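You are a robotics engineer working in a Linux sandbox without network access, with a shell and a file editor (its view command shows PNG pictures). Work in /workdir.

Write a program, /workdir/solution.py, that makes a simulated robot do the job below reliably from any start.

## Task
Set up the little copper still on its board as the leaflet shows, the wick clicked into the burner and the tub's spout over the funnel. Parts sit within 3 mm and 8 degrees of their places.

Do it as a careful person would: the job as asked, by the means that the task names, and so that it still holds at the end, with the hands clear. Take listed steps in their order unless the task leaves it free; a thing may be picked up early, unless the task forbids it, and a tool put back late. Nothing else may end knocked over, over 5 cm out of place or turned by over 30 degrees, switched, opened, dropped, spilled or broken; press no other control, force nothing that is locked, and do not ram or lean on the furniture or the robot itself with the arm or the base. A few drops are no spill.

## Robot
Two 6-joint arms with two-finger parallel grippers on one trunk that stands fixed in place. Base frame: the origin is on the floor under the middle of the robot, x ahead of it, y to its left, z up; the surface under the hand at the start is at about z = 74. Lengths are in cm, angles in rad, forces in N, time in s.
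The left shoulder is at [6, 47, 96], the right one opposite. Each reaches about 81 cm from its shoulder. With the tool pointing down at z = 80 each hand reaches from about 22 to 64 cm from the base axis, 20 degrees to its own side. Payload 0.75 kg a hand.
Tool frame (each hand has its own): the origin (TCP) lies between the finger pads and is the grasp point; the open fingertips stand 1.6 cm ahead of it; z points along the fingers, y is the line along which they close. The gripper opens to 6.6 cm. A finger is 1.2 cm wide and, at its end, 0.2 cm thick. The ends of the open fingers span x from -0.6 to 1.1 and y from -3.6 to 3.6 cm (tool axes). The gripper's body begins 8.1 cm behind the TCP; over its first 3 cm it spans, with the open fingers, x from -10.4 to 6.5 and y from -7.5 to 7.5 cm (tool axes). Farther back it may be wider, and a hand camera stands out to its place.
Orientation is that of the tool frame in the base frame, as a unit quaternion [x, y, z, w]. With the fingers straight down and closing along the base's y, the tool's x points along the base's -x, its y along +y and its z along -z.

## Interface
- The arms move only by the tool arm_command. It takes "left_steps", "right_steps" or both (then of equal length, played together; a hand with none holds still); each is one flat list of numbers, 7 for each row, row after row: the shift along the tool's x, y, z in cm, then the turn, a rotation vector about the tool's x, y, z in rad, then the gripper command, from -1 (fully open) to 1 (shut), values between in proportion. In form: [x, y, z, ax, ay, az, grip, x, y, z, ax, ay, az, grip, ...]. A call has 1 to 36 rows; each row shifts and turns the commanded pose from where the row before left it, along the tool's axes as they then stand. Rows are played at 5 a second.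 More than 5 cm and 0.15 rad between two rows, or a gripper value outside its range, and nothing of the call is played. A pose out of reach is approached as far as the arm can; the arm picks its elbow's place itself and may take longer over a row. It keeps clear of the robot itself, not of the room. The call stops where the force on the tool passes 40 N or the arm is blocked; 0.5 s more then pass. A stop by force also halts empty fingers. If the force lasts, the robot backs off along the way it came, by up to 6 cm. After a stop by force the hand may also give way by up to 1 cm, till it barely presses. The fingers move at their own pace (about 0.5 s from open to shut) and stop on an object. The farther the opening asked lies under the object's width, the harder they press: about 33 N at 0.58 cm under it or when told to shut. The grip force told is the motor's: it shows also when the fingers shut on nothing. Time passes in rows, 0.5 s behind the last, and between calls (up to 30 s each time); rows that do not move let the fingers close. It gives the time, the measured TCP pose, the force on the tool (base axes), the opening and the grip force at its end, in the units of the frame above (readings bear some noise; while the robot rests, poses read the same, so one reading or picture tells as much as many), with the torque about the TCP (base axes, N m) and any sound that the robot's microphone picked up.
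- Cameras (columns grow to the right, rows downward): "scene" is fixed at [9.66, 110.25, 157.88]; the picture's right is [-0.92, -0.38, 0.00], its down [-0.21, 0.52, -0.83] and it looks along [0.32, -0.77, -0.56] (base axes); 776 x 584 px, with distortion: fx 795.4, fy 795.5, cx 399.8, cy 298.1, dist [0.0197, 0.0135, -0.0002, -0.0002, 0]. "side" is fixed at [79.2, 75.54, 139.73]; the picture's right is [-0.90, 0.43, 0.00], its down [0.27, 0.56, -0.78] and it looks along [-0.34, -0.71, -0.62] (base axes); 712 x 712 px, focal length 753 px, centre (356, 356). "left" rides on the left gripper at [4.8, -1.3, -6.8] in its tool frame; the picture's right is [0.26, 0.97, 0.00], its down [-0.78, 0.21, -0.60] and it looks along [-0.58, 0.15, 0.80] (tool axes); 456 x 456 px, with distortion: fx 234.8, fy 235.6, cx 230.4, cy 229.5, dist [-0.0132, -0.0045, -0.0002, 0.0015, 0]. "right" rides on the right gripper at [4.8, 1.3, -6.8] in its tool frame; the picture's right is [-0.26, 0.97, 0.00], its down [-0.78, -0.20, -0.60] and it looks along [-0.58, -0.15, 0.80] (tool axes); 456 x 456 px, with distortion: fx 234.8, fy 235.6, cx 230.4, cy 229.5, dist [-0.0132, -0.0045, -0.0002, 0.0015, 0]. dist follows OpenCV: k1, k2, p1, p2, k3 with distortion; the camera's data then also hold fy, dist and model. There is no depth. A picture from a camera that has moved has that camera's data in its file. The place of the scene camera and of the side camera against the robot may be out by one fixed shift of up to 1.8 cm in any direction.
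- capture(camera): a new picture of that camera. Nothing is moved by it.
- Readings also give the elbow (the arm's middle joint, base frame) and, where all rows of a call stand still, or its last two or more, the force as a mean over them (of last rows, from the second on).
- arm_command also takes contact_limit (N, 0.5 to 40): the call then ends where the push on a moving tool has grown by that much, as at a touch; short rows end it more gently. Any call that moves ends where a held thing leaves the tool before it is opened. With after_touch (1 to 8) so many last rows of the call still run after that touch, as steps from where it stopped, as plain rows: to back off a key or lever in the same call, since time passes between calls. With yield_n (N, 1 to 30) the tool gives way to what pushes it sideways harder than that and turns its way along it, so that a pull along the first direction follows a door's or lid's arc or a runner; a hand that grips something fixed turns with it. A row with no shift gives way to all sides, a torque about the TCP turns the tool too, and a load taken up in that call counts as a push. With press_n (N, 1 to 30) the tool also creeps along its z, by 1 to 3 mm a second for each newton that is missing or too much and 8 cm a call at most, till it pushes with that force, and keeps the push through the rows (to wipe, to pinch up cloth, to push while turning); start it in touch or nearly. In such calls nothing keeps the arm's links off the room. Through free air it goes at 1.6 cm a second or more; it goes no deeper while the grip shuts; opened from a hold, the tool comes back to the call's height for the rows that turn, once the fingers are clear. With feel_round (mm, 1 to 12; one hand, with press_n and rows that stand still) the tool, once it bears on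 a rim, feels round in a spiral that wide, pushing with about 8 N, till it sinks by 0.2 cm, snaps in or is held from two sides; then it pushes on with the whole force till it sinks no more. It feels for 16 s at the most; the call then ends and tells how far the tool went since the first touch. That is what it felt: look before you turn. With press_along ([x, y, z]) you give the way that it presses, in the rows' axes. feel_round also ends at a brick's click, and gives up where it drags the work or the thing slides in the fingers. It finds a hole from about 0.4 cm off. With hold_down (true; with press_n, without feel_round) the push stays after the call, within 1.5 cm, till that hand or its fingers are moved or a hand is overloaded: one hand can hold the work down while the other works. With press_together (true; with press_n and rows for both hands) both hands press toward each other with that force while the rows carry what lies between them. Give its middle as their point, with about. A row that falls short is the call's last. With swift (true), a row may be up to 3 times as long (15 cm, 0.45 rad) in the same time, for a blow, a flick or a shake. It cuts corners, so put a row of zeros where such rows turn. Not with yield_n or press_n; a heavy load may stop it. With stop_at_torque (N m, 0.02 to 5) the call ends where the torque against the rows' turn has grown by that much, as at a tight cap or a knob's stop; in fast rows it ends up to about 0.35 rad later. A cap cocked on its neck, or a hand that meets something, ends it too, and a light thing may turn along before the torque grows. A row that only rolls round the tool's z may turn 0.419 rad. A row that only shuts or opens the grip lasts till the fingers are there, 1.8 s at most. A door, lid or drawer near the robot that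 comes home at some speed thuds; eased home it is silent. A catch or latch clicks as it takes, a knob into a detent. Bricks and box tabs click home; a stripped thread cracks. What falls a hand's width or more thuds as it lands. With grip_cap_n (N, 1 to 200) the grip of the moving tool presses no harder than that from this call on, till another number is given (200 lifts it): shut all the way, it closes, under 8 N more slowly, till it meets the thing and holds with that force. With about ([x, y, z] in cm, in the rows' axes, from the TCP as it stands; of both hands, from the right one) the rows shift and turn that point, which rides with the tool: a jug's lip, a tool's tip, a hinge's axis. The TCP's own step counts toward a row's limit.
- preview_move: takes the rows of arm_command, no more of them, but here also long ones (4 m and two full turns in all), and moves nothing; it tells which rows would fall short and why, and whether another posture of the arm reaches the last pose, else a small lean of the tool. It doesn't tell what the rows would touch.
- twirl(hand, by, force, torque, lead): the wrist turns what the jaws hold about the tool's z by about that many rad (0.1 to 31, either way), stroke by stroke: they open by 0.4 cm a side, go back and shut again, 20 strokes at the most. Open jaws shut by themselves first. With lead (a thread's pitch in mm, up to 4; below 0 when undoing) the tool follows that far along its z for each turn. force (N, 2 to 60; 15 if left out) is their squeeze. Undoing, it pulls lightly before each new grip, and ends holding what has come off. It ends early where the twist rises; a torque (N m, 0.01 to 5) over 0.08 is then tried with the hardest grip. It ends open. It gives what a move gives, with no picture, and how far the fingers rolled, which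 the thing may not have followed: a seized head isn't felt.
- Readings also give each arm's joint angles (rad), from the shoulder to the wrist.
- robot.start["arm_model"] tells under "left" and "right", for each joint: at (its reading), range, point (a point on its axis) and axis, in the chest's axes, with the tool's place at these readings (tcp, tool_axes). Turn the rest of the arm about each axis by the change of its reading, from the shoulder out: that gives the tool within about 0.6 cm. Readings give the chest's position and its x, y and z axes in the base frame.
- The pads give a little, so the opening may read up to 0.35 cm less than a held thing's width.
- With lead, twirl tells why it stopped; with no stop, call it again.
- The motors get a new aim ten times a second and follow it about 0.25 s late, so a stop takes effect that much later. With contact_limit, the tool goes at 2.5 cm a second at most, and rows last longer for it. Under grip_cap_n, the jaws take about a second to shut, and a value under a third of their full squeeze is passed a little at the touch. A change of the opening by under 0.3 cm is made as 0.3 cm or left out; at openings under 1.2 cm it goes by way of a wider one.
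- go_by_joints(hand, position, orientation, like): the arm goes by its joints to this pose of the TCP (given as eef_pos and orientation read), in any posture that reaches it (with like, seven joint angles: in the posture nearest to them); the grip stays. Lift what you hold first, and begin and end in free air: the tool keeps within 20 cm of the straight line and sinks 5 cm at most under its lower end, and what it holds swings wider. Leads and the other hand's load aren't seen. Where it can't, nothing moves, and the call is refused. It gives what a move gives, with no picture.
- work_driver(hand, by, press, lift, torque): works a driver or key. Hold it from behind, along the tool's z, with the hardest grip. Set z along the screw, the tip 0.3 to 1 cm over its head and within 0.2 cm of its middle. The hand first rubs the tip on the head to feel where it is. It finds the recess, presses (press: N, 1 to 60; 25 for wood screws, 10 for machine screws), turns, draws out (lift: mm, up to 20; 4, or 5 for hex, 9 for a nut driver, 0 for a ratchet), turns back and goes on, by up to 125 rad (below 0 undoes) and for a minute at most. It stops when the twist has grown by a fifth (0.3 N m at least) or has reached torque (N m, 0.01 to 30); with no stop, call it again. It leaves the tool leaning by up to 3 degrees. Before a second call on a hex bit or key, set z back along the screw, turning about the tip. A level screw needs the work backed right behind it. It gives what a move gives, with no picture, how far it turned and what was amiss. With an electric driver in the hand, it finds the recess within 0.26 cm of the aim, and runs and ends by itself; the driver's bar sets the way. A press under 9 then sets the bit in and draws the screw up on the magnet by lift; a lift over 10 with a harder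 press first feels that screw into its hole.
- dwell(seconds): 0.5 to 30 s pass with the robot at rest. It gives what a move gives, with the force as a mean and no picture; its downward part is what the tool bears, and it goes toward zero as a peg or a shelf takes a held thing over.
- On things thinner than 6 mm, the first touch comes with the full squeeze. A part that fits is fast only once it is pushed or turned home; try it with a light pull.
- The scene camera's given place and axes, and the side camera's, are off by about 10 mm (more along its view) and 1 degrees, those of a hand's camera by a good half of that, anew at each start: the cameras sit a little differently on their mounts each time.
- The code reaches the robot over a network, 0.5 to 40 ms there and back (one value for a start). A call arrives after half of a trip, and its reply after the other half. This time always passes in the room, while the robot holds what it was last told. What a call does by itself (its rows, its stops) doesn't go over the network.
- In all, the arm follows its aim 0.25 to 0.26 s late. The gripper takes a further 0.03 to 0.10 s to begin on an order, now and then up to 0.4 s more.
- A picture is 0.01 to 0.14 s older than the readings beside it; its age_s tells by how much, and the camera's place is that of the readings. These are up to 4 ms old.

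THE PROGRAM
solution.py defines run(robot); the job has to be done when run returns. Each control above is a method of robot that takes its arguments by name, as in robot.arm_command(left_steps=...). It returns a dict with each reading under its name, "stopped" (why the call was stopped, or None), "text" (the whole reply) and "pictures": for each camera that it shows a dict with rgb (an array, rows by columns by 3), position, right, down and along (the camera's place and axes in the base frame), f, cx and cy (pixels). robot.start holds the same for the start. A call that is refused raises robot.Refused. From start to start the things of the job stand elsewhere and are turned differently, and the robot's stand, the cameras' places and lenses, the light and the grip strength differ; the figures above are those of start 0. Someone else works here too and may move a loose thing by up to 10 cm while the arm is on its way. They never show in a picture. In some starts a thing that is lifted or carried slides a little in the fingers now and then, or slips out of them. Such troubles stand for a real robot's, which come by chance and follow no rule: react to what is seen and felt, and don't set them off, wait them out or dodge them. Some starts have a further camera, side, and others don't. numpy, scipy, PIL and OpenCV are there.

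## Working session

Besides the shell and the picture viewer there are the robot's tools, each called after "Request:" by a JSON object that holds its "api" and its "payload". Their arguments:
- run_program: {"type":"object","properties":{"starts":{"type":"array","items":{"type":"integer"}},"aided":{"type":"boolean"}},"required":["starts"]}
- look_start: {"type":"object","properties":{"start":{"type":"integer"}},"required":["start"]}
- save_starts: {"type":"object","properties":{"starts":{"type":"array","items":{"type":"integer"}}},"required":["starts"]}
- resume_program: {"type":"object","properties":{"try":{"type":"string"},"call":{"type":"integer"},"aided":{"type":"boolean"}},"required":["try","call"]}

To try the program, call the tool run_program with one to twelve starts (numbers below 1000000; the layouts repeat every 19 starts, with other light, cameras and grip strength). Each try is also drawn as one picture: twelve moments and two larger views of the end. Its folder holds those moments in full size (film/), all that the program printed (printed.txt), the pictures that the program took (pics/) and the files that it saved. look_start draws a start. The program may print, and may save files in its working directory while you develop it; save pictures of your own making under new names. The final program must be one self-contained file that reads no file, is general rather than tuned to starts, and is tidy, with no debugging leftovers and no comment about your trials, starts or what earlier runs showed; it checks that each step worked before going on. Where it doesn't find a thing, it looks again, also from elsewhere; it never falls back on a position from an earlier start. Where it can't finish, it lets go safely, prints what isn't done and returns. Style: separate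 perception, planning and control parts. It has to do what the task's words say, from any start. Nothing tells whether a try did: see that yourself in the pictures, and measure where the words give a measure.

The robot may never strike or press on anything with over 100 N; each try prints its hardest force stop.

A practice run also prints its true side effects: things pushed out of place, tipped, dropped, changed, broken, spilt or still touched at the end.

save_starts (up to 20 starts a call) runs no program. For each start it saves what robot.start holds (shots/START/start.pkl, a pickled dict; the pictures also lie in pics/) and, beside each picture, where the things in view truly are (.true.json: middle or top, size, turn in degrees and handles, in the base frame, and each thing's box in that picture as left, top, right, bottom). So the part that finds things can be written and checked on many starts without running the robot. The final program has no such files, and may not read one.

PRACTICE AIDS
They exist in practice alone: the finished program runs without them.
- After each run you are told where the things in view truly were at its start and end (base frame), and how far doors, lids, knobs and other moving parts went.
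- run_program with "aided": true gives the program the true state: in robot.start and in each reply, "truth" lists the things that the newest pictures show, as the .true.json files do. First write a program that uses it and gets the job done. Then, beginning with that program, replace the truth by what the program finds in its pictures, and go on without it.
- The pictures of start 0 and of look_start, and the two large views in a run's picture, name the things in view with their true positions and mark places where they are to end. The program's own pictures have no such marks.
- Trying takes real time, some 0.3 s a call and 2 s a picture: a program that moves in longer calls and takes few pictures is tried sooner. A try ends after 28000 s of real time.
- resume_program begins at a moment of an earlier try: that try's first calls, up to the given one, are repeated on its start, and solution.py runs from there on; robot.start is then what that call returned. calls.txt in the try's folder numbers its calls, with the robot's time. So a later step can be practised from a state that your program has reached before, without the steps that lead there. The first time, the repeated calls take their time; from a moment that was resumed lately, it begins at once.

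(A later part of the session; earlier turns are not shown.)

```bash
cd /workdir && cat src/k_rig.py src/m_job.py src/j_arm.py
```

```text
# =====================================================================================
# Control: both arms with their cameras, moving about and looking
# =====================================================================================

ALIKE = ("thermometer", "sieve", "funnel")


class Rig:
    def __init__(self, robot):
        self.robot, self.belief, self.mounts = robot, Belief(), {}
        self.arms = {side: Arm(robot, side) for side in SIDES}
        self.doubted, self.searches = set(), -1
        for side, arm in self.arms.items():
            self.mounts[side] = inverse(arm.linkage.tool(arm.joints)) @ Picture(side, robot.start["pictures"][side]).told
            self.belief.add_arm(side, arm.joints, self.mounts[side])
            with self.moving(side):
                arm.restate_aim()

    @contextmanager
    def moving(self, side):
        """Lends out an arm, and tells the belief afterwards where it has got to."""
        try:
            yield self.arms[side]
        finally:
            self.belief.move_arm(side, self.arms[side].joints, self.arms[side].width)

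    def held(self, side):
        return next((name for name in self.belief.things() if self.belief.parent[name] == side), None)

    def picture(self, side):
        picture = Picture(side, self.robot.capture(camera=side)["pictures"][side])
        with self.moving(side) as arm:
            arm.refine(picture.told @ inverse(self.mounts[side]))
        picture.arms = {name: (arm.joints, arm.width) for name, arm in self.arms.items()}
        return picture

    def look(self, sides, watched):
        """Updates the belief from these cameras; returns each thing's best score."""
        scores = track(self.belief, [self.picture(side) for side in sides], watched)
        self.doubted = {name for name in self.doubted | set(scores)
                        if scores.get(name, 0) < (SURE if name in self.doubted else 0.5)}
        return scores

    def glide(self, side, tool, pace=0.5):
        """Moves the tool along a straight line, as far as the arm reaches."""
        linkage, start = self.belief.linkage(side), self.belief.pose(side)
        step = difference(tool, start)
        path = linkage.solve(nudged(start, np.linspace(0, step, int(np.linalg.norm(step) / 2.5) + 2)[1:]))
        path = list(takewhile(lambda joints: linkage.room(joints, eased=True) > -0.03, path))
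        if path:
            with self.moving(side) as arm:
                arm.follow(path, pace)

    def rise(self, side, least=0.0):
        """Lifts a hand, and what it holds, straight up out of the things around it."""
        space, tool, width = Space(self.belief, side), self.belief.pose(side), self.arms[side].width
        heights = max(least, CRUISE - space.lowest(self.belief.joints[side][None], width)[0]) + np.arange(10)
        spare = space.clearance(space.linkage.solve(shifted(tool, np.outer(heights, UP))), width)
        height = heights[np.argmax(spare >= min(0.4, spare.max()))]
        if height > 0.8:
            self.glide(side, shifted(tool, height * UP))

    def travel(self, side, postures, opening=None):
        """Goes to the first of these postures; the other arm makes way if it is near any of them."""
        other = other_side(side)
        self.rise(side)
        if Space(self.belief, side).crowded(postures, self.belief.joints[other]):
            self.park(other)
        try:
            self._route(side, postures[0], opening)
        except NoWay:
            self.park(other)
            self._route(side, postures[0], opening)

    def _route(self, side, goal, opening):
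        space = Space(self.belief, side, [self.belief.joints[other_side(side)]])
        with self.moving(side) as arm:
            path = space.route(arm.joints, goal, max(arm.width, opening or 0))
            if opening is not None:
                arm.grip = grip_for(opening)
            arm.follow(path, 0.7)

    def park(self, side):
        linkage = self.arms[side].linkage
        joints = linkage.solve(pose((30, -40 * linkage.sign, 103), tool_axes(0, 0.1)))
        if effort(joints, self.arms[side].joints) > 0.05:
            self.rise(side)
            self._route(side, joints, None)

    def take_view(self, side, target, subjects, **wishes):
        """Brings a free hand's camera to a view of a point; tells whether there is one."""
        busy = [self.belief.joints[other_side(side)], *wishes.pop("busy", [])]
        joints = None if self.held(side) else plan_view(self.belief, side, target, subjects, busy, **wishes)[1]
        if joints is None:
            return False
        try:
            self.rise(side)
            self._route(side, joints, OPEN)
        except NoWay:
            return False
        return True

    def new_survey(self):
        """Each search gets views of its own."""
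        self.searches += 1
        return Survey(self.searches)

    def survey(self, plan, count=5):
        """Pictures of the table from above, by the free hands."""
        pictures = []
        for side in (side for side in SIDES if not self.held(side)):
            self.park(other_side(side))
            for _ in range(count):
                view = plan.next_view(self.belief, side)
                if view:
                    self.travel(side, view[0][None], view[1])
                    pictures.append(self.picture(side))
                    plan.note(self.belief, side)
        return pictures

    def vantages(self, name, distance):
        """Brings a camera to one side of a thing, then to another; yields the hand whose camera is there."""
        target, across, count = self.belief.pose(name)[:3, 3], None, 0
        sides = sorted(SIDES, key=lambda side: np.linalg.norm(Linkage.nominal(side).base[:3, 3] - target))
        for side in (sides[0], sides[0], sides[1], sides[1]):
            if count < 2 and not self.held(side):
                self.park(other_side(side))
                if self.take_view(side, target, [name], across=across, distance=distance):
                    across, count = target - self.belief.pose((side, "camera"))[:3, 3], count + 1
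                    yield side

    def still_there(self, name):
        """Whether a closer look shows a thing about where it is believed to be."""
        return any(self.look([side], [name]).get(name, 0) > 0.6 for side in self.vantages(name, 20))

    def search(self, pictures, names, **options):
        """Looks for things in earlier pictures; returns those that were not found."""
        found = find_things(self.belief, pictures, {name: likely_poses(self.belief, name) for name in names}, **options)
        for side, arm in self.arms.items():
            self.belief.move_arm(side, arm.joints, arm.width)
        self.doubted -= set(found)
        return [name for name in names if name not in found]

    def find_lost(self, names):
        """Finds those of these things again that are in doubt and stand on the table; returns them."""
        lost = [name for name in names if name in self.doubted and self.belief.parent.get(name) is None]
        for name in lost:
            self.find_again(name)
        return lost

    def find_again(self, name):
        """Looks for a thing where it was last seen, then around there, then all over the table."""
        pictures, plan = [], self.new_survey()
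        for distance in (16, 28) if name in self.belief.shape else ():
            pictures += [self.picture(side) for side in self.vantages(name, distance)]
            if pictures and not self.search(pictures, [name], tipped=True, nearby=True):
                return
        for _ in range(2):
            if not self.search(self.survey(plan, 4), [name], tipped=True):
                return
        raise Trouble(f"the {name} is not to be found")

# =====================================================================================
# The job
# =====================================================================================

SEARCH_ORDER = [(name,) for name in ("board", "holder", "leaflet", "boiler", "tub", "trivet", "pillar", "coil", "helmet",
                                     "burner", "flask")] + [ALIKE, ("wick",)]


class Job:
    MOST_STEPS, MOST_TROUBLES = 80, 16

    def __init__(self, robot):
        self.rig = Rig(robot)
        self.belief, self.handler = self.rig.belief, Handler(self.rig)
        self.todo, self.stocked, self.silent_presses = list(SEATS), False, 0

    def take_stock(self):
        """Finds everything from above; the wick is so small that it gets a closer look afterwards."""
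        self.belief.add_thing("holder", pose())
        self.belief.add_thing("pipe", IN_HOLDER["pipe"], (0.08, 0.08, 0.05, 0.015, 0.01, 0.01), "holder")
        pictures = self.rig.survey(self.rig.new_survey())
        for side in SIDES:
            if calibrate(self.belief, [picture for picture in pictures if picture.side == side]) < 0.8:
                raise Trouble(f"the {side} camera does not show its fingers clearly")
        for names in SEARCH_ORDER:
            self.rig.doubted.update(self.rig.search(pictures, names))
        self.rig.doubted.add("wick")
        self.stocked = True

    def review(self):
        """Takes a closer look at the part last done, and at the next one's base, if they look wrong."""
        done = [name for name in SEATS if name not in self.todo and name != "wick"]
        for name in done:
            if name in self.rig.doubted and name in (done[-1], SEATS[self.todo[0]].base):
                if self.rig.still_there(name) and sits_on(self.belief, name, SEATS[name]):
                    self.rig.doubted.discard(name)
                else:
                    self.belief.hand_over(name, None)
                    self.rig.doubted.add(name)
                    self.todo.insert(0, name)

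    def step(self):
        """Does the next thing that is due, whatever has happened before."""
        rig, belief, handler = self.rig, self.belief, self.handler
        for side in SIDES:
            handler.recover(side)
        lost = rig.find_lost(("board", "holder", "leaflet"))
        self.review()
        lost += rig.find_lost(self.todo)
        name = self.todo[0]
        for side in SIDES:
            if rig.held(side):
                return handler.place(name, SEATS[name]) if lost and rig.held(side) == name else self.put_down(side)
        if sits_on(belief, name, SEATS[name]):
            handler.settle(name, SEATS[name])
            if name == "wick":
                self.click_wick()
            self.todo.remove(name)
        else:
            try:
                move = plan_move(belief, self.todo)
            except Trouble:
                rig.doubted.add(name)
                raise
            failed = belief.failed_grips.get(move.name, ())
            belief.failed_grips[move.name] = (*failed, move.column.tool)
            handler.pick(move.column)
            handler.place(move.name, move.seat)
            belief.failed_grips[move.name] = failed

    def put_down(self, side):
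        """Sets a held part down on a free place; failing that, it is lowered by touch."""
        name = self.rig.held(side)
        try:
            self.handler.place(name, plan_refuge(self.belief, name, self.handler.holds[side]))
        except Trouble:
            if self.rig.held(side):
                self.handler.give_up(name)
            raise

    def click_wick(self):
        if not self.handler.press_wick():
            self.silent_presses += 1
            if self.silent_presses < 3:
                raise Trouble("the wick has not clicked")
            print("Not sure: the wick was pressed hard, but no click was heard")

    def inspect(self):
        """Looks the finished still over from both ends."""
        watched, scores = ["boiler", "helmet", "flask", "funnel", "tub", "pipe", "thermometer"], {}
        for target in ("thermometer", "funnel"):
            for side in islice(self.rig.vantages(target, 26), 1):
                for name, score in self.rig.look([side], watched).items():
                    scores[name] = max(score, scores.get(name, 0))
        for name in watched + ["spout"]:
            if scores.get(name, 1) < 0.5 or (name in SEATS and not sits_on(self.belief, name, SEATS[name])):
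                print(f"Not sure: the {name} does not seem to be in its place any more")

    def clear_hands(self):
        """Sets down what the hands still hold, and takes them away."""
        for side in SIDES:
            with suppress(Trouble):
                if self.rig.held(side):
                    self.put_down(side)
            with suppress(Trouble):
                self.handler.recover(side)
        for side in SIDES * 2:
            with suppress(Trouble):
                self.rig.park(side)

    def run(self):
        troubles = 0
        for _ in range(self.MOST_STEPS):
            if not self.todo or troubles > self.MOST_TROUBLES:
                break
            try:
                self.step() if self.stocked else self.take_stock()
            except Trouble as trouble:
                troubles += 1
                print("Trying again:", trouble)
        with suppress(Trouble):
            if not self.todo:
                self.inspect()
        self.clear_hands()
        print("Not done: " + ", ".join(self.todo) if self.todo else "The still is set up.")


def run(robot):
    Job(robot).run()

# =====================================================================================
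# Control: driving the soft joints
# =====================================================================================


def grip_for(opening):
    return float(np.clip(1 - 2 * opening / OPEN, -1, 1))


class Arm:
    """Plays moves as rows of arm_command, leading each joint by the lag that its friction causes."""

    ROW_SHIFT, ROW_TURN = 4.6, 0.14
    BAND = np.array([2.5, 20, 8, 3, 3, 3]) * 1e-3
    BACK_OFF = np.array([14, 0, 28, 0, 0, 0]) * 1e-3

    def __init__(self, robot, side):
        self.robot, self.side, self.linkage = robot, side, Linkage.nominal(side)
        self.grip, self.way, self.aim_known = -1.0, np.zeros(6), False
        self.sag, self.bias = np.array([0, -10, 0, 0, 0, 0]) * 1e-3, np.zeros(3)
        self.take(robot.start)
        self.aim = self.linkage.tool(self.joints - self.lag(self.joints, 0))

    def take(self, reply):
        self.reply = reply
        rough = self.linkage.tool(np.array(reply[self.side + "_joint angles"])[[0, 1, 3, 4, 5, 6]])
        self.joints = self.linkage.solve(pose(reply[self.side + "_eef_pos"] + self.bias, rough[:3, :3]))
        self.width = reply[self.side + "_gripper_width"]

    def refine(self, tool):
        """Takes the finer tool pose that a picture's data give; later readings are shifted to agree with it."""
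        self.joints, self.bias = self.linkage.solve(tool), tool[:3, 3] - self.reply[self.side + "_eef_pos"]

    @property
    def tool(self):
        return self.linkage.tool(self.joints)

    @property
    def aim_joints(self):
        return self.linkage.solve(self.aim)

    def lag(self, joints, way):
        """How far from its aim each joint comes to rest, after moving this way."""
        stretch = 30 * (np.sin(joints[..., 1] + Linkage.BEND) + np.sin(joints[..., 1] + joints[..., 2]))
        return self.sag - way * self.BAND + np.multiply.outer(stretch, [0, 0.0007, 0, 0, 0, 0])

    def restate_aim(self):
        """Tells the robot its aim outright, since rows count from an aim that a stop may have changed."""
        self.aim_known = False
        with suppress(self.robot.Refused):
            self.take(self.robot.go_by_joints(hand=self.side, position=self.aim[:3, 3].tolist(),
                                              orientation=Rotation.from_matrix(self.aim[:3, :3]).as_quat().tolist(),
                                              like=np.insert(self.aim_joints, 2, 0).tolist()))
            self.aim_known = True

    def rows_through(self, aims):
        rows = []
        for aim in aims:
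            step = inverse(self.aim) @ aim
            shift, turn = step[:3, 3].round(2), rot_log(step[:3, :3]).round(5)
            rows.append([*shift.tolist(), *turn.tolist(), self.grip])
            self.aim = self.aim @ pose(shift, rot_exp(turn))
        return rows

    def rows_to(self, joints, pace=1.0):
        start = self.aim_joints
        for count in range(1, 400):
            aims = self.linkage.tool(np.linspace(start, joints, count + 1))
            steps = inverse(aims[:-1]) @ aims[1:]
            if max(np.linalg.norm(steps[:, :3, 3], axis=1).max() / self.ROW_SHIFT,
                   np.linalg.norm(rot_log(steps[:, :3, :3]), axis=1).max() / self.ROW_TURN) < pace:
                break
        return self.rows_through(aims[1:])

    def send(self, rows, **options):
        for first in range(0, len(rows), 36):
            steps = [number for row in rows[first:first + 36] for number in row]
            self.take(self.robot.arm_command(**{self.side + "_steps": steps}, **options))
            if self.reply["stopped"] or "out of reach" in self.reply["text"]:
                reason = self.reply["stopped"] or "out of reach"
                self.way = np.zeros(6)
                self.aim = self.linkage.tool(self.joints - self.lag(self.joints, 0))
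                self.restate_aim()
                raise Trouble(f"the {self.side} arm stopped: {reason}")
        if not self.aim_known:
            self.restate_aim()

    def follow(self, path, pace=1.0):
        """Moves the joints' readings along a path through free air."""
        path = np.array(path)
        steps = np.diff(np.r_[[self.joints], path], axis=0)
        ways = np.clip(steps / (0.25 * self.BAND), -1, 1)
        self.send([row for aim in path - self.lag(path, ways) for row in self.rows_to(aim, pace)])
        self.way = ways[-1]
        surprise = self.joints - self.aim_joints - self.lag(self.joints, self.way)
        self.sag = self.sag + np.abs(self.way) * [0.3, 0.7, 0.7, 0.2, 0.2, 0.2] * surprise

    def inch(self, step, tip=(0, 0, 0), tolerance=0.045):
        """A short, exact step of a point on the tool. The big joints always end going one way, so their lag cancels."""
        goal = nudged(self.tool, step)
        wrists = self.linkage.frames(np.array([self.joints - self.BACK_OFF, self.joints]))[4][:, :3, 3]
        back = wrists[0] - wrists[1]
        if step[3:].any() or step[2] > 0.15 or self.way[:3].min() < 1:
            self.follow(self.linkage.solve(shifted(goal, [0.5 * back + 0.8 * UP, 0 * UP])))
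        for gain in (1, 0.8, 0.6, 0.6, 0.6):
            error = apply(goal, tip) - apply(self.tool, tip)
            if (np.linalg.norm(error[:2]) < tolerance and error[2] > -0.15) or error[2] > 0.35:
                break
            aim = shifted(self.aim, np.r_[gain * error[:2], min(error[2], 0)])
            self.send(self.rows_through(shifted(aim, [back, back, 0 * UP])))

    def slide(self, shift, **options):
        """Goes on slowly without turning, as down into a hole. The first joint loses its lead, or it would creep on."""
        waist = self.linkage.sign * np.cross(UP, self.tool[:3, 3] - self.linkage.base[:3, 3])
        shift = shift - 0.5 * self.way[0] * self.BAND[0] * waist
        self.way[0] = 0
        count = int(np.linalg.norm(shift) / 0.35) + 1
        self.send(self.rows_through(shifted(self.aim, np.linspace(0, shift, count + 1)[1:])), **options)

    def press_until_click(self, most=33.0):
        """Pushes straight down, harder and harder, and lets off again; tells whether a click was heard."""
        aim, spot, clicked = self.aim, self.tool[:2, 3], False
        for _ in range(20):
            self.slide(np.r_[0.8 * (spot - self.tool[:2, 3]), -0.34])
            clicked = any(line.startswith("heard") and ("snap" in line or "click" in line)
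                          for line in self.reply["text"].splitlines())
            if clicked or np.linalg.norm(self.reply[self.side + "_contact_force"]) > most:
                break
        self.slide(aim[:3, 3] + UP - self.aim[:3, 3])
        self.way = np.zeros(6)
        return clicked

    def set_opening(self, opening, force=200.0):
        self.grip = grip_for(opening)
        self.send([[0, 0, 0, 0, 0, 0, self.grip]], grip_cap_n=force)
```

```bash
cd /workdir && cat src/c_parts.py src/e_belief.py
```

```text
# =====================================================================================
# The kit: shapes (origin under the middle, z up), how each part is held, and where it goes
# =====================================================================================

TABLE = 74.0
TABLE_SPAN = np.array([(29.0, -52.0), (88.0, 62.0)])

# Clusters of redness, blueness and brightness against the table: three means, then three spreads.
PAINTS = {
    "table": [(0.01, 0.0, -0.03, 0.03, 0.02, 0.12), (0.04, 0.01, -0.2, 0.04, 0.03, 0.25)],
    "brass": [(0.49, -0.58, -0.7, 0.12, 0.15, 0.3), (0.39, -0.42, 0.06, 0.04, 0.08, 0.23)],
    "copper": [(0.55, -0.2, -0.11, 0.11, 0.09, 0.41), (0.71, -0.28, -0.19, 0.05, 0.05, 0.21),
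               (0.87, -0.4, -0.82, 0.24, 0.11, 0.27)],
    "glass": [(0.02, 0.33, -0.48, 0.09, 0.13, 0.26)],
    "iron": [(0.16, 0.09, -0.73, 0.04, 0.04, 0.31)],
    "oak": [(0.4, -0.17, 0.11, 0.04, 0.04, 0.23)],
    "walnut": [(0.47, -0.02, -0.2, 0.04, 0.04, 0.16)],
    "steel": [(0.18, 0.13, 0.3, 0.04, 0.04, 0.25)],
    "white": [(0.18, 0.16, 0.75, 0.04, 0.04, 0.17)],
    "paper": [(0.31, 0.06, 0.2, 0.09, 0.05, 0.32), (0.17, 0.16, 0.77, 0.03, 0.04, 0.17)],
    "robot": [(0.19, 0.16, -0.62, 0.03, 0.03, 0.35)],
}

SHAPES = {
    "board": [block((-14.96, -6.47, 0.31), (14.96, 6.47, 1.28), "walnut"),
              ring(4.6, 4.83, 1.4, 2.1, "brass", -8), ring(2.52, 2.75, 1.4, 2.1, "brass", -8),
              ring(2.2, 2.43, 1.4, 2.1, "brass", 11.5),
              Lathe([(0, 1.4), (0.78, 1.4), (0.78, 2.74), (0.6, 3.02), (0, 3.02)], "brass", pose((4, 0, 0)))],
    "holder": [block((-17.35, -2.6, 0), (17.35, 2.6, 0.7), "oak"),
               ring(0.62, 1.21, 0.7, 5.08, "oak", -2.95), ring(0.62, 1.21, 0.7, 2.17, "oak", 9.05),
               ring(0.38, 1.21, 0.7, 2.94, "oak", -8.95),
               ring(0.64, 1.21, 0.7, 2.12, "oak", -14.8), ring(0.64, 1.21, 0.7, 2.12, "oak", 14.8)],
    "leaflet": [block((-21, 0, 0), (21, 0.5, 29.7), "paper", pose((0, 0, 0.2), rot_about(0, -27 * DEG))),
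                Convex(grid((-21, 21), (-3, -0.7), (-0.1, 0)), "table")],
    "burner": [Lathe([(0, 0), (2.32, 0), (2.32, 2.16), (1.92, 2.57), (0.75, 2.57), (0.68, 2.46), (0.68, 1.47), (0, 1.47)],
                     "brass")],
    "wick": [Lathe([(0, 0), (0.58, 0), (0.58, 0.83), (1, 0.83), (1, 1.76), (0, 1.76)], "steel"),
             Lathe([(0, 1.76), (0.29, 1.76), (0.29, 2.6), (0, 2.6)], "steel")],
    "trivet": [ring(4.02, 4.42, 0, 1.16, "iron"), ring(4.02, 4.42, 5.0, 6.09, "iron")]
    + [block((4.09, -0.78, 1.16), (4.33, 0.78, 5.0), "iron", pose(rotation=rot_z(turn * DEG)))
       for turn in (45, 135, 225, 315)],
    "boiler": [Lathe([(0, 0), (3.88, 0), (3.88, 0.55), (4.66, 0.55), (5.42, 2.47), (5.28, 4.79), (4.06, 6.53),
                      (2.66, 7.31), (2.66, 8.83), (2.41, 8.83), (2.41, 7.16), (2.07, 7.16), (2.07, 6.74), (4, 5),
                      (4, 1), (0, 1)], "copper")],
    "sieve": [Lathe([(0, 0), (2.24, 0), (2.24, 0.12), (0.29, 0.12), (0.29, 1.91), (0.77, 1.91), (0.77, 2.88),
                     (0.61, 3.06), (0, 3.06)], "steel")],
    "helmet": [Lathe([(0, 0), (2.12, 0), (2.12, 0.87), (2.71, 0.87), (2.92, 2.89), (2.05, 4.45), (0.95, 5.32), (0, 5.32)],
                     "copper"),
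               Lathe([(0.62, 5.32), (0.94, 5.32), (0.94, 6.62), (0.77, 6.62), (0.62, 6.45)], "brass")],
    "flask": [Lathe([(0, 0), (2, 0), (2, 3.58), (0.98, 4.41), (0.98, 5.6), (0.7, 5.6), (0.7, 4.41), (0, 4.41)],
                    "glass")],
    "funnel": [Lathe([(0, 0), (0.56, 0), (0.56, 1.02), (1.07, 1.02), (1.07, 1.35), (1.9, 2.15), (1.9, 3.05),
                      (1.67, 3.05), (1.67, 2.05), (0, 1.02)], "steel")],
    "pillar": [Lathe([(0, 0), (2.41, 0), (2.41, 1.3), (1.69, 1.7), (1.69, 6.5), (2.6, 7.21), (2.6, 7.8),
                      (1.4, 7.8), (1.4, 8.29), (1.2, 8.52), (0, 8.52)], "oak")],
    "tub": [Lathe([(0, 0), (3.57, 0), (3.57, 6.54), (3.64, 6.54), (3.64, 6.79), (3.57, 6.79), (3.57, 7.83), (3.35, 7.83),
                   (3.35, 1.08), (0, 1.08)], "copper"),
            Lathe([(0, 0), (0.44, 0), (0.44, 0.55), (0, 0.55)], "brass", pose((3.5, 0, 1.92), rot_y(np.pi / 2)))]
    + tube([(4.05, 1.87), (7.26, 1.57), (7.5, 1.36), (7.5, 0.62)], 0.29, "brass"),
    "coil": [Lathe([(0, 0), (3.2, 0), (3.2, 0.26), (0, 0.26)], "copper"),
             Lathe([(2.1, 0.26), (2.89, 0.26), (2.89, 5.7), (2.1, 5.7)], "copper", rims=False),
             Lathe([(0, 6.59), (0.95, 6.59), (0.95, 8.37), (0.75, 8.37), (0.62, 8.21), (0.62, 7), (0, 7)], "brass")],
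    "pipe": tube([(-6, 4.45), (-6, 6.08), (-5.87, 6.68), (-5.14, 6.97), (5.24, 5.57), (5.96, 4.76), (6, 3.81),
                  (6, 1.53)], 0.52, "copper")
    + [Lathe([(0, 6.54), (0.69, 6.54), (0.69, 9.07), (0.49, 9.07), (0.49, 7.4), (0, 7.4)], "brass", pose((-2.4, 0, 0)))]
    + [Lathe([(0, 0), (0.5, 0), (0.5, 1.22), (0.94, 1.22), (0.94, 1.55), (0, 1.55)], "brass", pose(foot))
       for foot in ((-6, 0, 2.9), (6, 0, 0))],
    "thermometer": [Lathe([(0, 0), (0.15, 0), (0.3, 0.2), (0.3, 1.68), (0.68, 1.68), (0.68, 2.36), (1.86, 2.36), (1.86, 3.16),
                           (1.76, 3.38), (0, 3.38)], "steel"),
                    Lathe([(0, 3.38), (1.6, 3.38), (1.6, 3.4), (0, 3.4)], "white", rims=False, flanks=False)],
}


@dataclass(frozen=True)
class Hold:
    """The fingers close on a band of this radius; their tips stay above height tip and reach past the contact.

    skews lists the angles at which they may close across the band, lean is the hand's best slant,
    and play is how much narrower than the band the hold may turn out.
    """
    radius: float
    tip: float
    reach: float
    wall: float = 0.0
    x: float = 0.0
    force: float = 200.0
    lean: float = 0.4
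    skews: tuple = (0,)
    play: float = 0.45

    @property
    def width(self):
        return self.wall or 2 * self.radius

    @property
    def approach_opening(self):
        return min(OPEN, self.width + (1.4 if self.wall else 2.0))

    @property
    def release_opening(self):
        return min(OPEN, self.width + 1.2)


@dataclass(frozen=True, eq=False)
class Seat:
    """A part ends at this pose on its base (None is the table), after sliding in by depth.

    It is let go at the height early over that pose.
    """
    base: str | None
    place: np.ndarray
    depth: float = 0.0
    early: float = 0.0


HOLDS = {
    "burner": Hold(2.3, 0.85, 0.55),
    "wick": Hold(1.0, 0.9, 0.35),
    "trivet": Hold(4.21, 4.9, 0.65, wall=0.38),
    "boiler": Hold(2.64, 7.4, 0.55),
    "sieve": Hold(0.74, 1.9, 0.5),
    "helmet": Hold(0.94, 5.45, 0.45),
    "flask": Hold(2.0, 2.1, 0.7, force=15.0),
    "funnel": Hold(1.9, 1.9, 0.5),
    "pillar": Hold(2.6, 6.7, 0.6),
    "tub": Hold(3.43, 6.3, 1.0, wall=0.29, lean=0.3),
    "coil": Hold(0.92, 7.05, 0.55),
    "pipe": Hold(0.69, 7.6, 0.6, x=-2.4),
    "thermometer": Hold(1.9, 2.1, 0.5),
}
WICK_ASTRIDE = Hold(0.5, 1.87, 0.0, lean=0.1)

# Holds for small parts that lie where the proper one cannot be had.
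SKEWS = tuple(np.array([0, 25, -25, 50, -50, 70, -70, 90]) * DEG)
ANYHOW = {"wick": Hold(1.15, 0.75, 0.35, skews=SKEWS),
          "funnel": Hold(2.2, 1.2, 0.8, force=10.0, skews=SKEWS, play=3.9),
          "thermometer": Hold(2.2, 1.4, 0.8, force=10.0, skews=SKEWS, play=3.9)}

# In the leaflet's order.
SEATS = {
    "burner": Seat("board", pose((-8, 0, 1.4)), 0.6),
    "wick": Seat("burner", pose((0, 0, 1.77)), 0.83, early=0.35),
    "trivet": Seat("board", pose((-8, 0, 1.4)), 0.6),
    "boiler": Seat("trivet", pose((0, 0, 5.6)), 0.6),
    "sieve": Seat("boiler", pose((0, 0, 7.3)), 1.5),
    "helmet": Seat("boiler", pose((0, 0, 8.0)), 0.8),
    "flask": Seat("board", pose((11.5, 0, 1.4)), 0.6),
    "funnel": Seat("flask", pose((0, 0, 4.6)), 1.0),
    "pillar": Seat("board", pose((4, 0, 1.4)), 1.6),
    "tub": Seat("pillar", pose((0, 0, 7.8)), 0.7),
    "coil": Seat("tub", pose((0, 0, 1.12)), 6.68),
    "pipe": Seat("coil", pose((-6, 0, 7.21)), 1.19),
    "thermometer": Seat("pipe", pose((-2.4, 0, 7.4)), 1.7),
}

# Parts whose turn about their upright axis matters, parts that settle on their foot when they are let go aslant,
# and parts that may wait in the holder.
KEYED = ("tub", "pipe")
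ROCKS_UPRIGHT = ("burner", "trivet", "boiler", "sieve", "helmet", "flask", "tub", "coil")
IN_HOLDER = {"pipe": pose((3.05, 0, 0.95)), "thermometer": pose((-8.95, 0, 1.3))}
THERMOMETER_POST = Seat("holder", IN_HOLDER["thermometer"], 1.64)

# The pipe can also wait askew, its short leg in the holder's tall post and its long leg on the table.
PIPE_ASKEW = [Seat("holder", pose((-2.95, 0, 5.1), rot_z(turn * DEG) @ rot_y(4.6 * DEG)) @ pose((6, 0, -4.12)), 1.19)
              for turn in (*range(30, 160, 15), *range(-30, -160, -15))]

# =====================================================================================
# The robot: its hands' shapes and its arms' linkage
# =====================================================================================

SIDES = ("left", "right")
OPEN = 6.6
PLATFORM = [block((-30, -70, 60), (20.5, 70, 83.5), "robot")]


def finger_shape(sign):
    """One finger in the tool frame, with the gripper shut."""
    corner = {name: np.multiply(point, (1, sign, 1)) for name, point in dict(
        front=(0.69, 0, 1.6), back=(-0.31, 0, 1.6), front_out=(0.7, 0.14, 1.6), back_out=(-0.31, 0.15, 1.6),
        knee=(1.74, 0.54, -3.75), knee_out=(1.75, 2.58, -3.79), heel=(-2.66, 0.64, -5.21),
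        heel_out=(-2.66, 2.54, -5.21), window=(0.05, 0.19, -0.17), window_front=(0.91, 0.55, -4.26),
        window_back=(-1.76, 0.65, -5.51)).items()}
    lines = [("front", "back"), ("back", "heel"), ("front_out", "knee_out"), ("front", "knee"),
             ("window", "window_front"), ("window", "window_back")]
    root = [(x, sign * y, z) for y in (0.75, 2.9)
            for x, z in ((1.85, -3.85), (2.9, -5.1), (2.65, -8.2), (-2.05, -8.2), (-2.75, -6.2), (-2.66, -5.21))]
    blade = [point for name, point in corner.items() if not name.startswith("window")]
    return [Convex(blade, "robot", [(corner[a], corner[b]) for a, b in lines]), Convex(root, "robot")]


def palm_shape(camera_y):
    """The rail, the camera, the box on the far side and the motor."""
    return [block((-2.6, -7.5, -11.3), (2.6, 7.5, -8.1), "robot"),
            block((2.6, camera_y - 1.3, -10.6), (6.5, camera_y + 1.3, -8.1), "robot"),
            block((-10.6, -2.6, -15), (-2.6, 2.6, -9.5), "robot"),
            block((-3, -3.5, -22), (3, 3.5, -11.3), "robot")]


FINGERS = {sign: finger_shape(sign) for sign in (1, -1)}
PALMS = {"left": palm_shape(-1.3), "right": palm_shape(1.3)}
LIMB = [Lathe([(0, -2), (4, -2), (4, 32), (0, 32)], "robot")]


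def tool_axes(bearing, pitch):
    """Fingers pointing down, then swung up by pitch toward the bearing; they close along a level line."""
    return rot_z(bearing) @ rot_y(np.pi - np.asarray(pitch))


@dataclass(frozen=True)
class Linkage:
    """One arm: the pose of its shoulder, and what is to be added to its six joints' readings."""
    sign: int
    base: np.ndarray
    offsets: np.ndarray

    UPPER, BEND, FORE, HAND = np.hypot(30, 5.955), np.arctan2(5.955, 30), 30.0, 19.98
    LOW = np.array([-1.75, -1.815, 0.55, -3.054, 0.25, -3.054])
    HIGH = np.array([1.75, 1.221, 3.0, 3.054, 2.199, 3.054])
    EASED = np.array([0, 0, 0.17, 0, 0.13, 0])

    @classmethod
    def nominal(cls, side):
        sign = -1 if side == "left" else 1
        return cls(sign, pose((6, -47 * sign, 96)), np.zeros(6))

    def frames(self, joints):
        """For each row of joints: the six joints' frames, each after its own turn."""
        q = np.moveaxis(joints + self.offsets, -1, 0)
        waist = self.base @ pose(rotation=rot_z(self.sign * q[0]))
        upper = waist @ pose(rotation=rot_y(q[1] + self.BEND))
        fore = upper @ pose(self.UPPER * UP, rot_y(q[2] - self.BEND))
        roll = fore @ pose(self.FORE * UP, rot_z(self.sign * q[3]))
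        bend = roll @ pose(rotation=rot_y(q[4]))
        return waist, upper, fore, roll, bend, bend @ pose(self.HAND * UP, rot_z(self.sign * q[5]))

    def tool(self, joints):
        return self.frames(joints)[-1]

    def twists(self, joints):
        """The tool's twist for a turn of each joint, as columns."""
        frames = np.array(self.frames(joints))
        axes = frames[np.arange(6), :3, [2, 1, 1, 2, 1, 2]] * np.array([self.sign, 1, 1] + [self.sign, 1, self.sign])[:, None]
        return np.c_[np.cross(frames[:, :3, 3], axes), axes].T

    def solve(self, tools):
        """The joints for these tool poses; the wrist always bends the same way."""
        local = inverse(self.base) @ tools
        wrist = local[..., :3, 3] - self.HAND * local[..., :3, 2]
        bearing, level = heading(wrist), np.hypot(wrist[..., 0], wrist[..., 1])
        cosine = (level ** 2 + wrist[..., 2] ** 2 - self.UPPER ** 2 - self.FORE ** 2) / (2 * self.UPPER * self.FORE)
        elbow = np.arccos(np.clip(cosine, -1, 1))
        upper = np.arctan2(level, wrist[..., 2]) - np.arctan2(np.sin(elbow), self.UPPER / self.FORE + np.cos(elbow))
        rest = np.swapaxes(rot_z(bearing) @ rot_y(upper + elbow), -1, -2) @ local[..., :3, :3]
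        joints = np.stack([self.sign * bearing, upper - self.BEND, elbow + self.BEND,
                           self.sign * heading(rest[..., 2]), np.arccos(np.clip(rest[..., 2, 2], -1, 1)),
                           self.sign * np.arctan2(rest[..., 2, 1], -rest[..., 2, 0])], -1)
        return wrap(joints - self.offsets)

    def room(self, joints, eased=False):
        """How far the joints stay from their limits; elbow and wrist are kept from stretching out, less so if eased."""
        return np.minimum(joints - self.LOW + eased * self.EASED, self.HIGH - joints).min(-1)

# =====================================================================================
# Perception: one Kalman filter for the arms' true shape, the cameras' mounts and the things' poses
# =====================================================================================


class Belief:
    """A tree of frames: things ride on the table (None), on a hand (its side's name) or on another thing."""

    SHOULDER = (0.6, 0.6, 0.5, 0.006, 0.006, 0.006)
    OFFSETS = (0.008, 0.01, 0.012, 0.03, 0.03, 0.03)
    SLACK = np.array([1.5, 2.5, 2.5, 3.5, 3.5, 3.5]) * 1e-3
    MOUNT = (0.5, 0.5, 0.6, 0.009, 0.009, 0.009)

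    def __init__(self):
        self.value, self.parent, self.block, self.shape = {}, {}, {}, {}
        self.joints, self.failed_grips = {}, {}
        self.cov = np.zeros((0, 0))

    def branch(self):
        """A copy to try something on."""
        other = copy(self)
        other.__dict__ = {key: item.copy() for key, item in self.__dict__.items()}
        return other

    def adopt(self, other):
        self.__dict__ = other.__dict__

    def put(self, name, value, spread, parent=None):
        """Sets a frame anew; spread is its uncertainty along and about its own axes."""
        if name not in self.block:
            self.block[name] = slice(len(self.cov), len(self.cov) + 6)
            self.cov = np.pad(self.cov, (0, 6))
        self.value[name], self.parent[name] = value, parent
        self.cov[self.block[name]] = self.cov[:, self.block[name]] = 0
        self.loosen(name, spread)

    def loosen(self, name, spread, axes=np.eye(6)):
        self.cov[self.block[name], self.block[name]] += (axes * np.square(spread)) @ axes.T

    def add_arm(self, side, joints, mount):
        self.joints[side] = joints
        self.put((side, "shoulder"), Linkage.nominal(side).base, self.SHOULDER)
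        self.put((side, "offsets"), np.zeros(6), self.OFFSETS)
        self.put((side, "slack"), np.zeros(6), self.SLACK)
        self.put((side, "camera"), mount, self.MOUNT, side)

    def shake(self, name, spread):
        """Adds uncertainty along and about the base's axes."""
        self.loosen(name, spread, np.kron(np.eye(2), self.pose(name)[:3, :3].T))

    def add_thing(self, name, place, spread=np.zeros(6), parent=None):
        self.put(name, inverse(self.pose(parent)) @ place, np.zeros(6), parent)
        self.shape[name] = SHAPES[name]
        self.shake(name, spread)

    def move_arm(self, side, joints, width):
        """The joints' slack changes the more, the farther they turn."""
        kept = np.exp(-np.abs(joints - self.joints[side]) / 0.25)
        block = self.block[side, "slack"]
        self.value[side, "slack"] = self.value[side, "slack"] * kept
        self.cov[block] *= kept[:, None]
        self.cov[:, block] *= kept
        self.loosen((side, "slack"), self.SLACK * np.sqrt(1 - kept ** 2))
        self.joints[side] = joints
        for sign, shape in FINGERS.items():
            self.put((side, sign), pose((0, sign * width / 2, 0)), (0, 0.02, 0, 0, 0, 0), side)
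            self.shape[side, sign] = shape

    def recall(self, picture):
        """Puts the arms as they stood for this picture."""
        for side, (joints, width) in picture.arms.items():
            self.move_arm(side, joints, width)

    def forget(self, name):
        self.shape.pop(name, None)

    def hand_over(self, name, parent):
        """Lets a thing ride on another frame from now on."""
        place, block = self.pose(name), self.block[name]
        change = np.eye(len(self.cov))
        change[block] = inverse(adjoint(place[:3, 3], place[:3, :3])) @ (self.slopes(name) - self.slopes(parent))
        self.cov = change @ self.cov @ change.T
        self.value[name], self.parent[name] = inverse(self.pose(parent)) @ place, parent

    def linkage(self, side):
        return replace(Linkage.nominal(side), base=self.value[side, "shoulder"],
                       offsets=self.value[side, "offsets"] + self.value[side, "slack"])

    def pose(self, name):
        if name in SIDES:
            return self.linkage(name).tool(self.joints[name])
        return pose() if name is None else self.pose(self.parent[name]) @ self.value[name]

    def chain(self, name):
        """A frame, the one that it rides on, and so on."""
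        return [] if name is None else [name] + self.chain(self.parent.get(name))

    def root(self, name):
        """The hand that carries a thing, or else the thing on the table that does."""
        return self.chain(name)[-1]

    def things(self):
        return [name for name in self.shape if name in SHAPES]

    def bodies(self):
        """Everything that can hide something or be in the way, as shapes with poses."""
        bodies = {name: (shape, self.pose(name)) for name, shape in self.shape.items()}
        for side in SIDES:
            frames = self.linkage(side).frames(self.joints[side])
            bodies.update({(side, "upper"): (LIMB, frames[1]), (side, "fore"): (LIMB, frames[2]),
                           (side, "palm"): (PALMS[side], frames[5])})
        return bodies

    def slopes(self, name):
        """How a frame's twist follows from a change of the filter's state."""
        if name is None:
            return np.zeros((6, len(self.cov)))
        if name in SIDES:
            result = self.slopes((name, "shoulder"))
            for part in ("offsets", "slack"):
                result[:, self.block[name, part]] = self.linkage(name).twists(self.joints[name])
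            return result
        result, place = self.slopes(self.parent[name]), self.pose(name)
        result[:, self.block[name]] = adjoint(place[:3, 3], place[:3, :3])
        return result

    def relative(self, name, other):
        """How a frame's step against another frame follows from a change of the state."""
        return inverse(adjoint(self.pose(name)[:3, 3])) @ (self.slopes(name) - self.slopes(other))

    def doubt(self, name, other):
        """The standard deviation of a frame's origin against another frame, in its worst direction."""
        slopes = self.relative(name, other)[:3]
        return np.sqrt(np.linalg.eigvalsh(slopes @ self.cov @ slopes.T)[-1])

    def learn(self, slopes, noise, weights, pull):
        """Takes in a measurement of slopes @ state + noise, given in information form."""
        reach = self.cov @ slopes.T
        gain = reach @ inverse(np.eye(len(slopes)) + weights @ (slopes @ reach + noise))
        self.cov = self.cov - gain @ weights @ reach.T
        self.cov = (self.cov + self.cov.T) / 2
        state = gain @ pull
        for name, value in self.value.items():
            step = state[self.block[name]]
            self.value[name] = value + step if value.ndim == 1 else value @ nudged(pose(), step)
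```

```bash
cd /workdir && cat src/a_geometry.py dev/build.sh dev/harness.py dev/ed.py dev/t17.py; cat solution.py
```

```text
from contextlib import contextmanager, suppress
from copy import copy
from dataclasses import dataclass, replace
from functools import cache, cached_property
from itertools import combinations, islice, product, takewhile

import cv2
import numpy as np
from scipy.sparse.csgraph import dijkstra
from scipy.spatial import ConvexHull, cKDTree
from scipy.spatial.transform import Rotation


class Trouble(Exception):
    """A step did not work."""


class NoWay(Trouble):
    """There is no free route."""


# =====================================================================================
# Geometry (cm, rad; a pose is a 4 x 4 matrix, a twist is [shift, turn] about the origin)
# =====================================================================================

UP = np.array([0.0, 0.0, 1.0])
DEG = np.pi / 180


def unit(v):
    v = np.asarray(v, float)
    return v / (np.linalg.norm(v, axis=-1, keepdims=True) + 1e-12)


def wrap(angle):
    return (angle + np.pi) % (2 * np.pi) - np.pi


def rot_about(axis, angle):
    """Turns about x, y or z (axis 0, 1 or 2), one for each angle."""
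    i, j = (axis + 1) % 3, (axis + 2) % 3
    result = np.zeros(np.shape(angle) + (3, 3))
    result[..., axis, axis] = 1
    result[..., i, i] = result[..., j, j] = np.cos(angle)
    result[..., j, i] = np.sin(angle)
    result[..., i, j] = -result[..., j, i]
    return result


def rot_y(angle):
    return rot_about(1, angle)


def rot_z(angle):
    return rot_about(2, angle)


def skew(v):
    return np.array([[0, -v[2], v[1]], [v[2], 0, -v[0]], [-v[1], v[0], 0]])


def rot_exp(v):
    return Rotation.from_rotvec(v).as_matrix()


def rot_log(rotation):
    return Rotation.from_matrix(rotation).as_rotvec()


def rot_onto(axis, start=UP):
    """The shortest turn that takes the direction start to the direction axis."""
    axis, start = unit(axis), unit(start)
    cross = np.cross(start, axis)
    if np.linalg.norm(cross) < 1e-9:
        return np.eye(3) if axis @ start > 0 else rot_y(np.pi)
    return rot_exp(unit(cross) * np.arctan2(np.linalg.norm(cross), axis @ start))


def pose(position=(0, 0, 0), rotation=np.eye(3)):
    result = np.zeros(np.broadcast_shapes(np.shape(position)[:-1], np.shape(rotation)[:-2]) + (4, 4))
    result[..., :3, :3], result[..., :3, 3], result[..., 3, 3] = rotation, position, 1
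    return result


def inverse(a):
    return np.linalg.inv(a)


def apply(a, points):
    """Points given in frame a, as seen from outside; many poses give many sets of points."""
    return np.asarray(points, float) @ np.swapaxes(a[..., :3, :3], -1, -2) + (a[:3, 3] if a.ndim == 2 else a[..., None, :3, 3])


def shifted(a, shift):
    return pose(a[..., :3, 3] + shift, a[..., :3, :3])


def nudged(a, step):
    """The pose a, shifted by step[:3] and turned about its own origin by step[3:]."""
    return pose(a[..., :3, 3] + step[..., :3], rot_exp(step[..., 3:]) @ a[..., :3, :3])


def difference(a, b):
    """The step that nudges pose b to pose a."""
    return np.r_[a[:3, 3] - b[:3, 3], rot_log(a[:3, :3] @ b[:3, :3].T)]


def adjoint(origin, axes=None):
    """Maps a step about origin, given in these axes, to a twist."""
    axes = np.eye(3) if axes is None else axes
    result = np.zeros((6, 6))
    result[:3, :3] = result[3:, 3:] = axes
    result[:3, 3:] = skew(origin) @ axes
    return result


def upright(place):
    return place[2, 2] > 0.97


def heading(v):
    return np.arctan2(v[..., 1], v[..., 0])


def angle_between(a, b):
    return np.arccos(np.clip((unit(a) * unit(b)).sum(-1), -1, 1))


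def grid(*axes):
    return np.stack(np.meshgrid(*axes, indexing="ij"), -1).reshape(-1, len(axes))


def thinned(points, spacing):
    """Some of the points, no two of them nearer than spacing (one number, or one for each point)."""
    near = cKDTree(points).query_ball_point(points, spacing)
    keep = np.ones(len(points), bool)
    for index, others in enumerate(near):
        if keep[index]:
            keep[[other for other in others if other > index]] = False
    return points[keep]
# bash dev/build.sh : the self-contained solution.py ; bash dev/build.sh dev : the logging stub
cd /workdir
if [ "$1" = dev ]; then cat > solution.py <<'F'
exec(open('/workdir/dev/harness.py').read())
@guarded
def run(robot):
    job=Job(robot); job.MOST_TROUBLES=8
    job.run()
F
else python - <<'F'
import glob
parts=[open(f).read().strip('\n') for f in sorted(glob.glob('/workdir/src/*.py'))]
open('/workdir/solution.py','w').write('\n\n\n'.join(parts)+'\n')
F
fi
import os
os.environ['OMP_NUM_THREADS']='1'; os.environ['OPENBLAS_NUM_THREADS']='1'
exec(open('/workdir/dev/util.py').read())
import traceback,functools
cv2.setNumThreads(1)
np.set_printoptions(precision=2,suppress=True,linewidth=200)
LOGF=None; G=dict(n=0,t=0.,truth={},t0=time.time(),depth=0,pic=0)
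def log(*a):
    global LOGF
    if LOGF is None: LOGF=open('log.txt','w'); os.makedirs('looks',exist_ok=True)
    print('%6.1f c%d'%(G['t'],G['n']),' '*G['depth'],*a,file=LOGF,flush=True)
class Spy:
    def __init__(s,r): s.r=r; s.start=r.start; s.Refused=r.Refused
    def __getattr__(s,k):
        f=getattr(s.r,k)
        def g(**kw):
            out=f(**kw); G['n']+=1; G['t']=out.get('time_s',G['t'])
            if k=='capture' and out.get('truth'): G['truth']=truth_poses(out['truth'])
            if out.get('stopped') or 'sound' in out.get('text','').lower() or 'heard' in out.get('text','').lower(): log('REPLY',k,out.get('stopped'),[l for l in out['text'].split('\n') if 'sound' in l.lower() or 'heard' in l.lower()])
            G['last']=out if k!='capture' else G.get('last')
            return out
        return g
def short(a):
    if isinstance(a,Column): return '%s col(%s %s lean%d b%d rise%.1f)'%(a.site.name,a.side,a.tool[:3,3],angle_between(-a.tool[:3,2],UP)/DEG,heading(-a.tool[:3,0])/DEG,a.site.rise)
    if isinstance(a,Seat): return 'seat(%s %s)'%(a.base,a.place[:3,3] if a.base is None else '')
    if isinstance(a,np.ndarray): return str(a) if a.size<=6 else '..'
    if isinstance(a,list) and a and not isinstance(a[0],str): return '..'
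    if isinstance(a,float): return '%.2f'%a
    return str(a)[:60]
def trace(cls,*names):
    for n in names:
        def mk(f,n):
            def g(s,*a,**k):
                log(n,*map(short,a)); G['depth']+=1
                try: return f(s,*a,**k)
                except Trouble as e: log('TROUBLE in',n,e); raise
                finally: G['depth']-=1
            return g
        if hasattr(cls,n): setattr(cls,n,mk(getattr(cls,n),n))
trace(Handler,'pick','place','insert','release','press_wick','give_up'); trace(Rig,'park','survey','find_again','take_view','still_there'); trace(Job,'inspect')
_track=track
def track(B,pics,watched):
    G['pic']+=1; i=G['pic']; B0=B.branch(); sc=_track(B,pics,watched)
    pickle.dump(({k:v for k,v in B0.__dict__.items() if k!='shape'}|dict(shape=list(B0.shape)),[(pic.side,pic.arms,dict(rgb=cv2.imencode('.png',pic.rgb)[1],f=pic.focal[0],fy=pic.focal[1],cx=pic.centre[0],cy=pic.centre[1],dist=pic.dist,position=pic.told[:3,3],right=pic.told[:3,0],down=pic.told[:3,1],along=pic.told[:3,2])) for pic in pics],watched,B.value,B.parent,G['truth']),open('looks/%03d.pkl'%i,'wb')) if not G.get('light') else None
    w=watched[0] if watched else None; extra=''
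    if w in SEATS and B.parent.get(w) in SIDES:
        extra='inhand %s'%difference(B.value[w],B0.value[w])[:3]
    elif w in B.value: extra='moved %s'%difference(B.pose(w),B0.pose(w))[:3]
    log('L%d %s %s=%d'%(i,''.join(p.side[0] for p in pics),w,100*sc.get(w,-.01)),extra,'|',' '.join('%s%d'%(n[:3],100*v) for n,v in sc.items() if n!=w),'w%.2f'%pics[-1].arms[pics[-1].side][1])
    return sc
for _n in ('steer','lower'):
    def mk(f,n):
        def g(s,name,seat,sides,goal,**k):
            f(s,name,seat,sides,goal,**k); side=s.belief.parent[name]; T=G['truth']; tr=''
            if name in T and seat.base in T and name not in('pipe','wick'): tr='true %s'%(apply(T[seat.base],seat.place[:3,3])-T[name][:3,3]+goal)
            log(n,'h%.2f lack %s tilt %s doubt %.2f'%(goal[2],s.lacking(name,seat,goal),(seat_error(s.belief,name,seat)[3:]/DEG).round(1),s.belief.doubt(name,seat.base)),tr,'F',np.array(s.rig.arms[side].reply[side+'_contact_force']).round())
        return g
    setattr(Handler,_n,mk(getattr(Handler,_n),_n))
_open=Handler.set_opening
def so(s,side,o,*a):
    _open(s,side,o,*a); log('opening %.2f -> %.2f'%(o,s.rig.arms[side].width))
Handler.set_opening=so
_settle=Handler.settle
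def se(s,name,seat): log('settle',name,seat_error(s.belief,name,seat)*[1,1,1,57,57,57]); return _settle(s,name,seat)
Handler.settle=se
_ft=find_things
def find_things(B,pics,names,**k):
    t=time.process_time(); m=_ft(B,pics,names,**k)
    log('found',list(names),len(pics),{n:(round(float(v),2),B.pose(n)[:3,3].round(1).tolist(),int(angle_between(B.pose(n)[:3,2],UP)/DEG),int(heading(B.pose(n)[:3,0 if upright(B.pose(n)) else 2])/DEG)) for n,v in m.items()},'%.1fs'%(time.process_time()-t)); return m
def dump_state(job):
    B=job.belief; r=job.rig
    S=dict(B={k:v for k,v in B.__dict__.items() if k!='shape'}|dict(shape=list(B.shape)),mounts=r.mounts,holds={s:h.__dict__ for s,h in job.handler.holds.items()},doubted=r.doubted,job={k:v for k,v in job.__dict__.items() if k not in('rig','belief','handler','take_stock','step')},
        arms={s:{k:v for k,v in a.__dict__.items() if k not in('robot','reply','linkage')} for s,a in r.arms.items()})
    pickle.dump(S,open('state_%d.pkl'%G['n'],'wb')); log('STATE',G['n'],job.todo[:1])
_step=Job.step
def step_(s): dump_state(s); return _step(s)
Job.step=step_
def resumed(robot,path):
    S=pickle.load(open('/workdir/runs/'+path,'rb')); G['n']=int(path.split('_')[-1][:-4])
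    class Quiet:
        start=dict(robot.start); Refused=robot.Refused
    job=Job.__new__(Job); job.__dict__.update(S['job']); rig=job.rig=Rig.__new__(Rig); B=job.belief=rig.belief=Belief(); B.__dict__=S['B']
    B.shape={n:SHAPES[n] if n in SHAPES else FINGERS[n[1]] for n in B.shape}
    rig.robot,rig.mounts,rig.doubted,rig.searches,rig.arms=robot,S['mounts'],S['doubted'],1,{}
    for s,d in S['arms'].items():
        a=rig.arms[s]=Arm.__new__(Arm); a.aim_known=True; a.bias=np.zeros(3); a.__dict__.update(d); a.robot,a.linkage,a.reply=robot,Linkage.nominal(s),{s+'_contact_force':[0,0,0],s+'_eef_pos':robot.start.get(s+'_eef_pos',Linkage.nominal(s).tool(a.joints)[:3,3]-a.bias)}
    job.handler=Handler(rig); job.handler.holds={s:Hold(**h) for s,h in S['holds'].items()}
    _d=dump_state
    return job
def guarded(f):
    def run(robot):
        try: f(Spy(robot))
        except Exception: log(traceback.format_exc()); print(traceback.format_exc()[-300:])
        log('END real %.0f cpu %.0f'%(time.time()-G['t0'],time.process_time()))
    return run
_send=Arm.send; SENDS=[]
def send_(s,rows,**k):
    _send(s,rows,**k); r=s.reply
    SENDS.append((s.side,s.aim_joints,s.joints,np.array(r[s.side+'_contact_force']),np.array(r[s.side+'_ft_torque'])))
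    if not G.get('light'): pickle.dump(SENDS,open('sends.pkl','wb'))
Arm.send=send_
_slide=Arm.slide
def slide_(s,shift,**k):
    _slide(s,shift,**k)
    if shift[2]==-0.34: log('push',s.reply[s.side+'_contact_force'],s.reply[s.side+'_eef_pos'])
Arm.slide=slide_
_look=Rig.look; SEEN={}
def look_(s,*a):
    r=_look(s,*a); SEEN.update(G['truth']); pickle.dump(SEEN,open('truth.pkl','wb')); return r
Rig.look=look_
INJECT=[]
_check=Handler.check_hold
def check_(s,name,sides,size):
    if name in INJECT:
        INJECT.remove(name); side=s.belief.parent[name]; log('INJECT',name)
        s.set_opening(side,min(6.6,s.holds[side].width+.5)); s.set_opening(side,0); raise Trouble('injected slip of the '+name)
    return _check(s,name,sides,size)
Handler.check_hold=check_
def sub(p,*pairs):
    p='/workdir/'+p; s=open(p).read()
    for a,b in zip(pairs[::2],pairs[1::2]):
        assert a in s,(p,a)
        s=s.replace(a,b)
    open(p,'w').write(s)
def between(p,a,b,new):
    p='/workdir/'+p; s=open(p).read(); i=s.index(a); j=s.index(b,i) if b else len(s)
    open(p,'w').write(s[:i]+new+s[j:])
exec(open('/workdir/dev/see.py').read().split("if __name__")[0])
import re
for run in sys.argv[1:]:
  L=open(f'/workdir/runs/{run}/log.txt').read().split('\n'); last=None
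  for l in L:
    m=re.search(r' L(\d+) ',l)
    if m: last=int(m.group(1))
    m=re.search(r' place (\w+) seat\((\w+) ',l)
    if m and m.group(2)==SEATS[m.group(1)].base:
        n=m.group(1); B=load_look(run,last)[1]; seat=SEATS[n]; t=time.time()
        if B.parent[n] not in SIDES: continue
        print(run,n,' '.join('b%d %.1f+%.1f'%(heading(-c.tool[:3,0])/DEG,k,plan_view(B,other_side(c.side),**watch_wishes(B,c,seat))[0]) for k,c in drop_columns(B,n,HOLDS[n],seat)[:5]),'%.1fs'%(time.time()-t),flush=True)
exec(open('/workdir/dev/harness.py').read())
@guarded
def run(robot):
    job=Job(robot); job.MOST_TROUBLES=12; INJECT.extend(['funnel','thermometer','pipe'])
    job.run()
```

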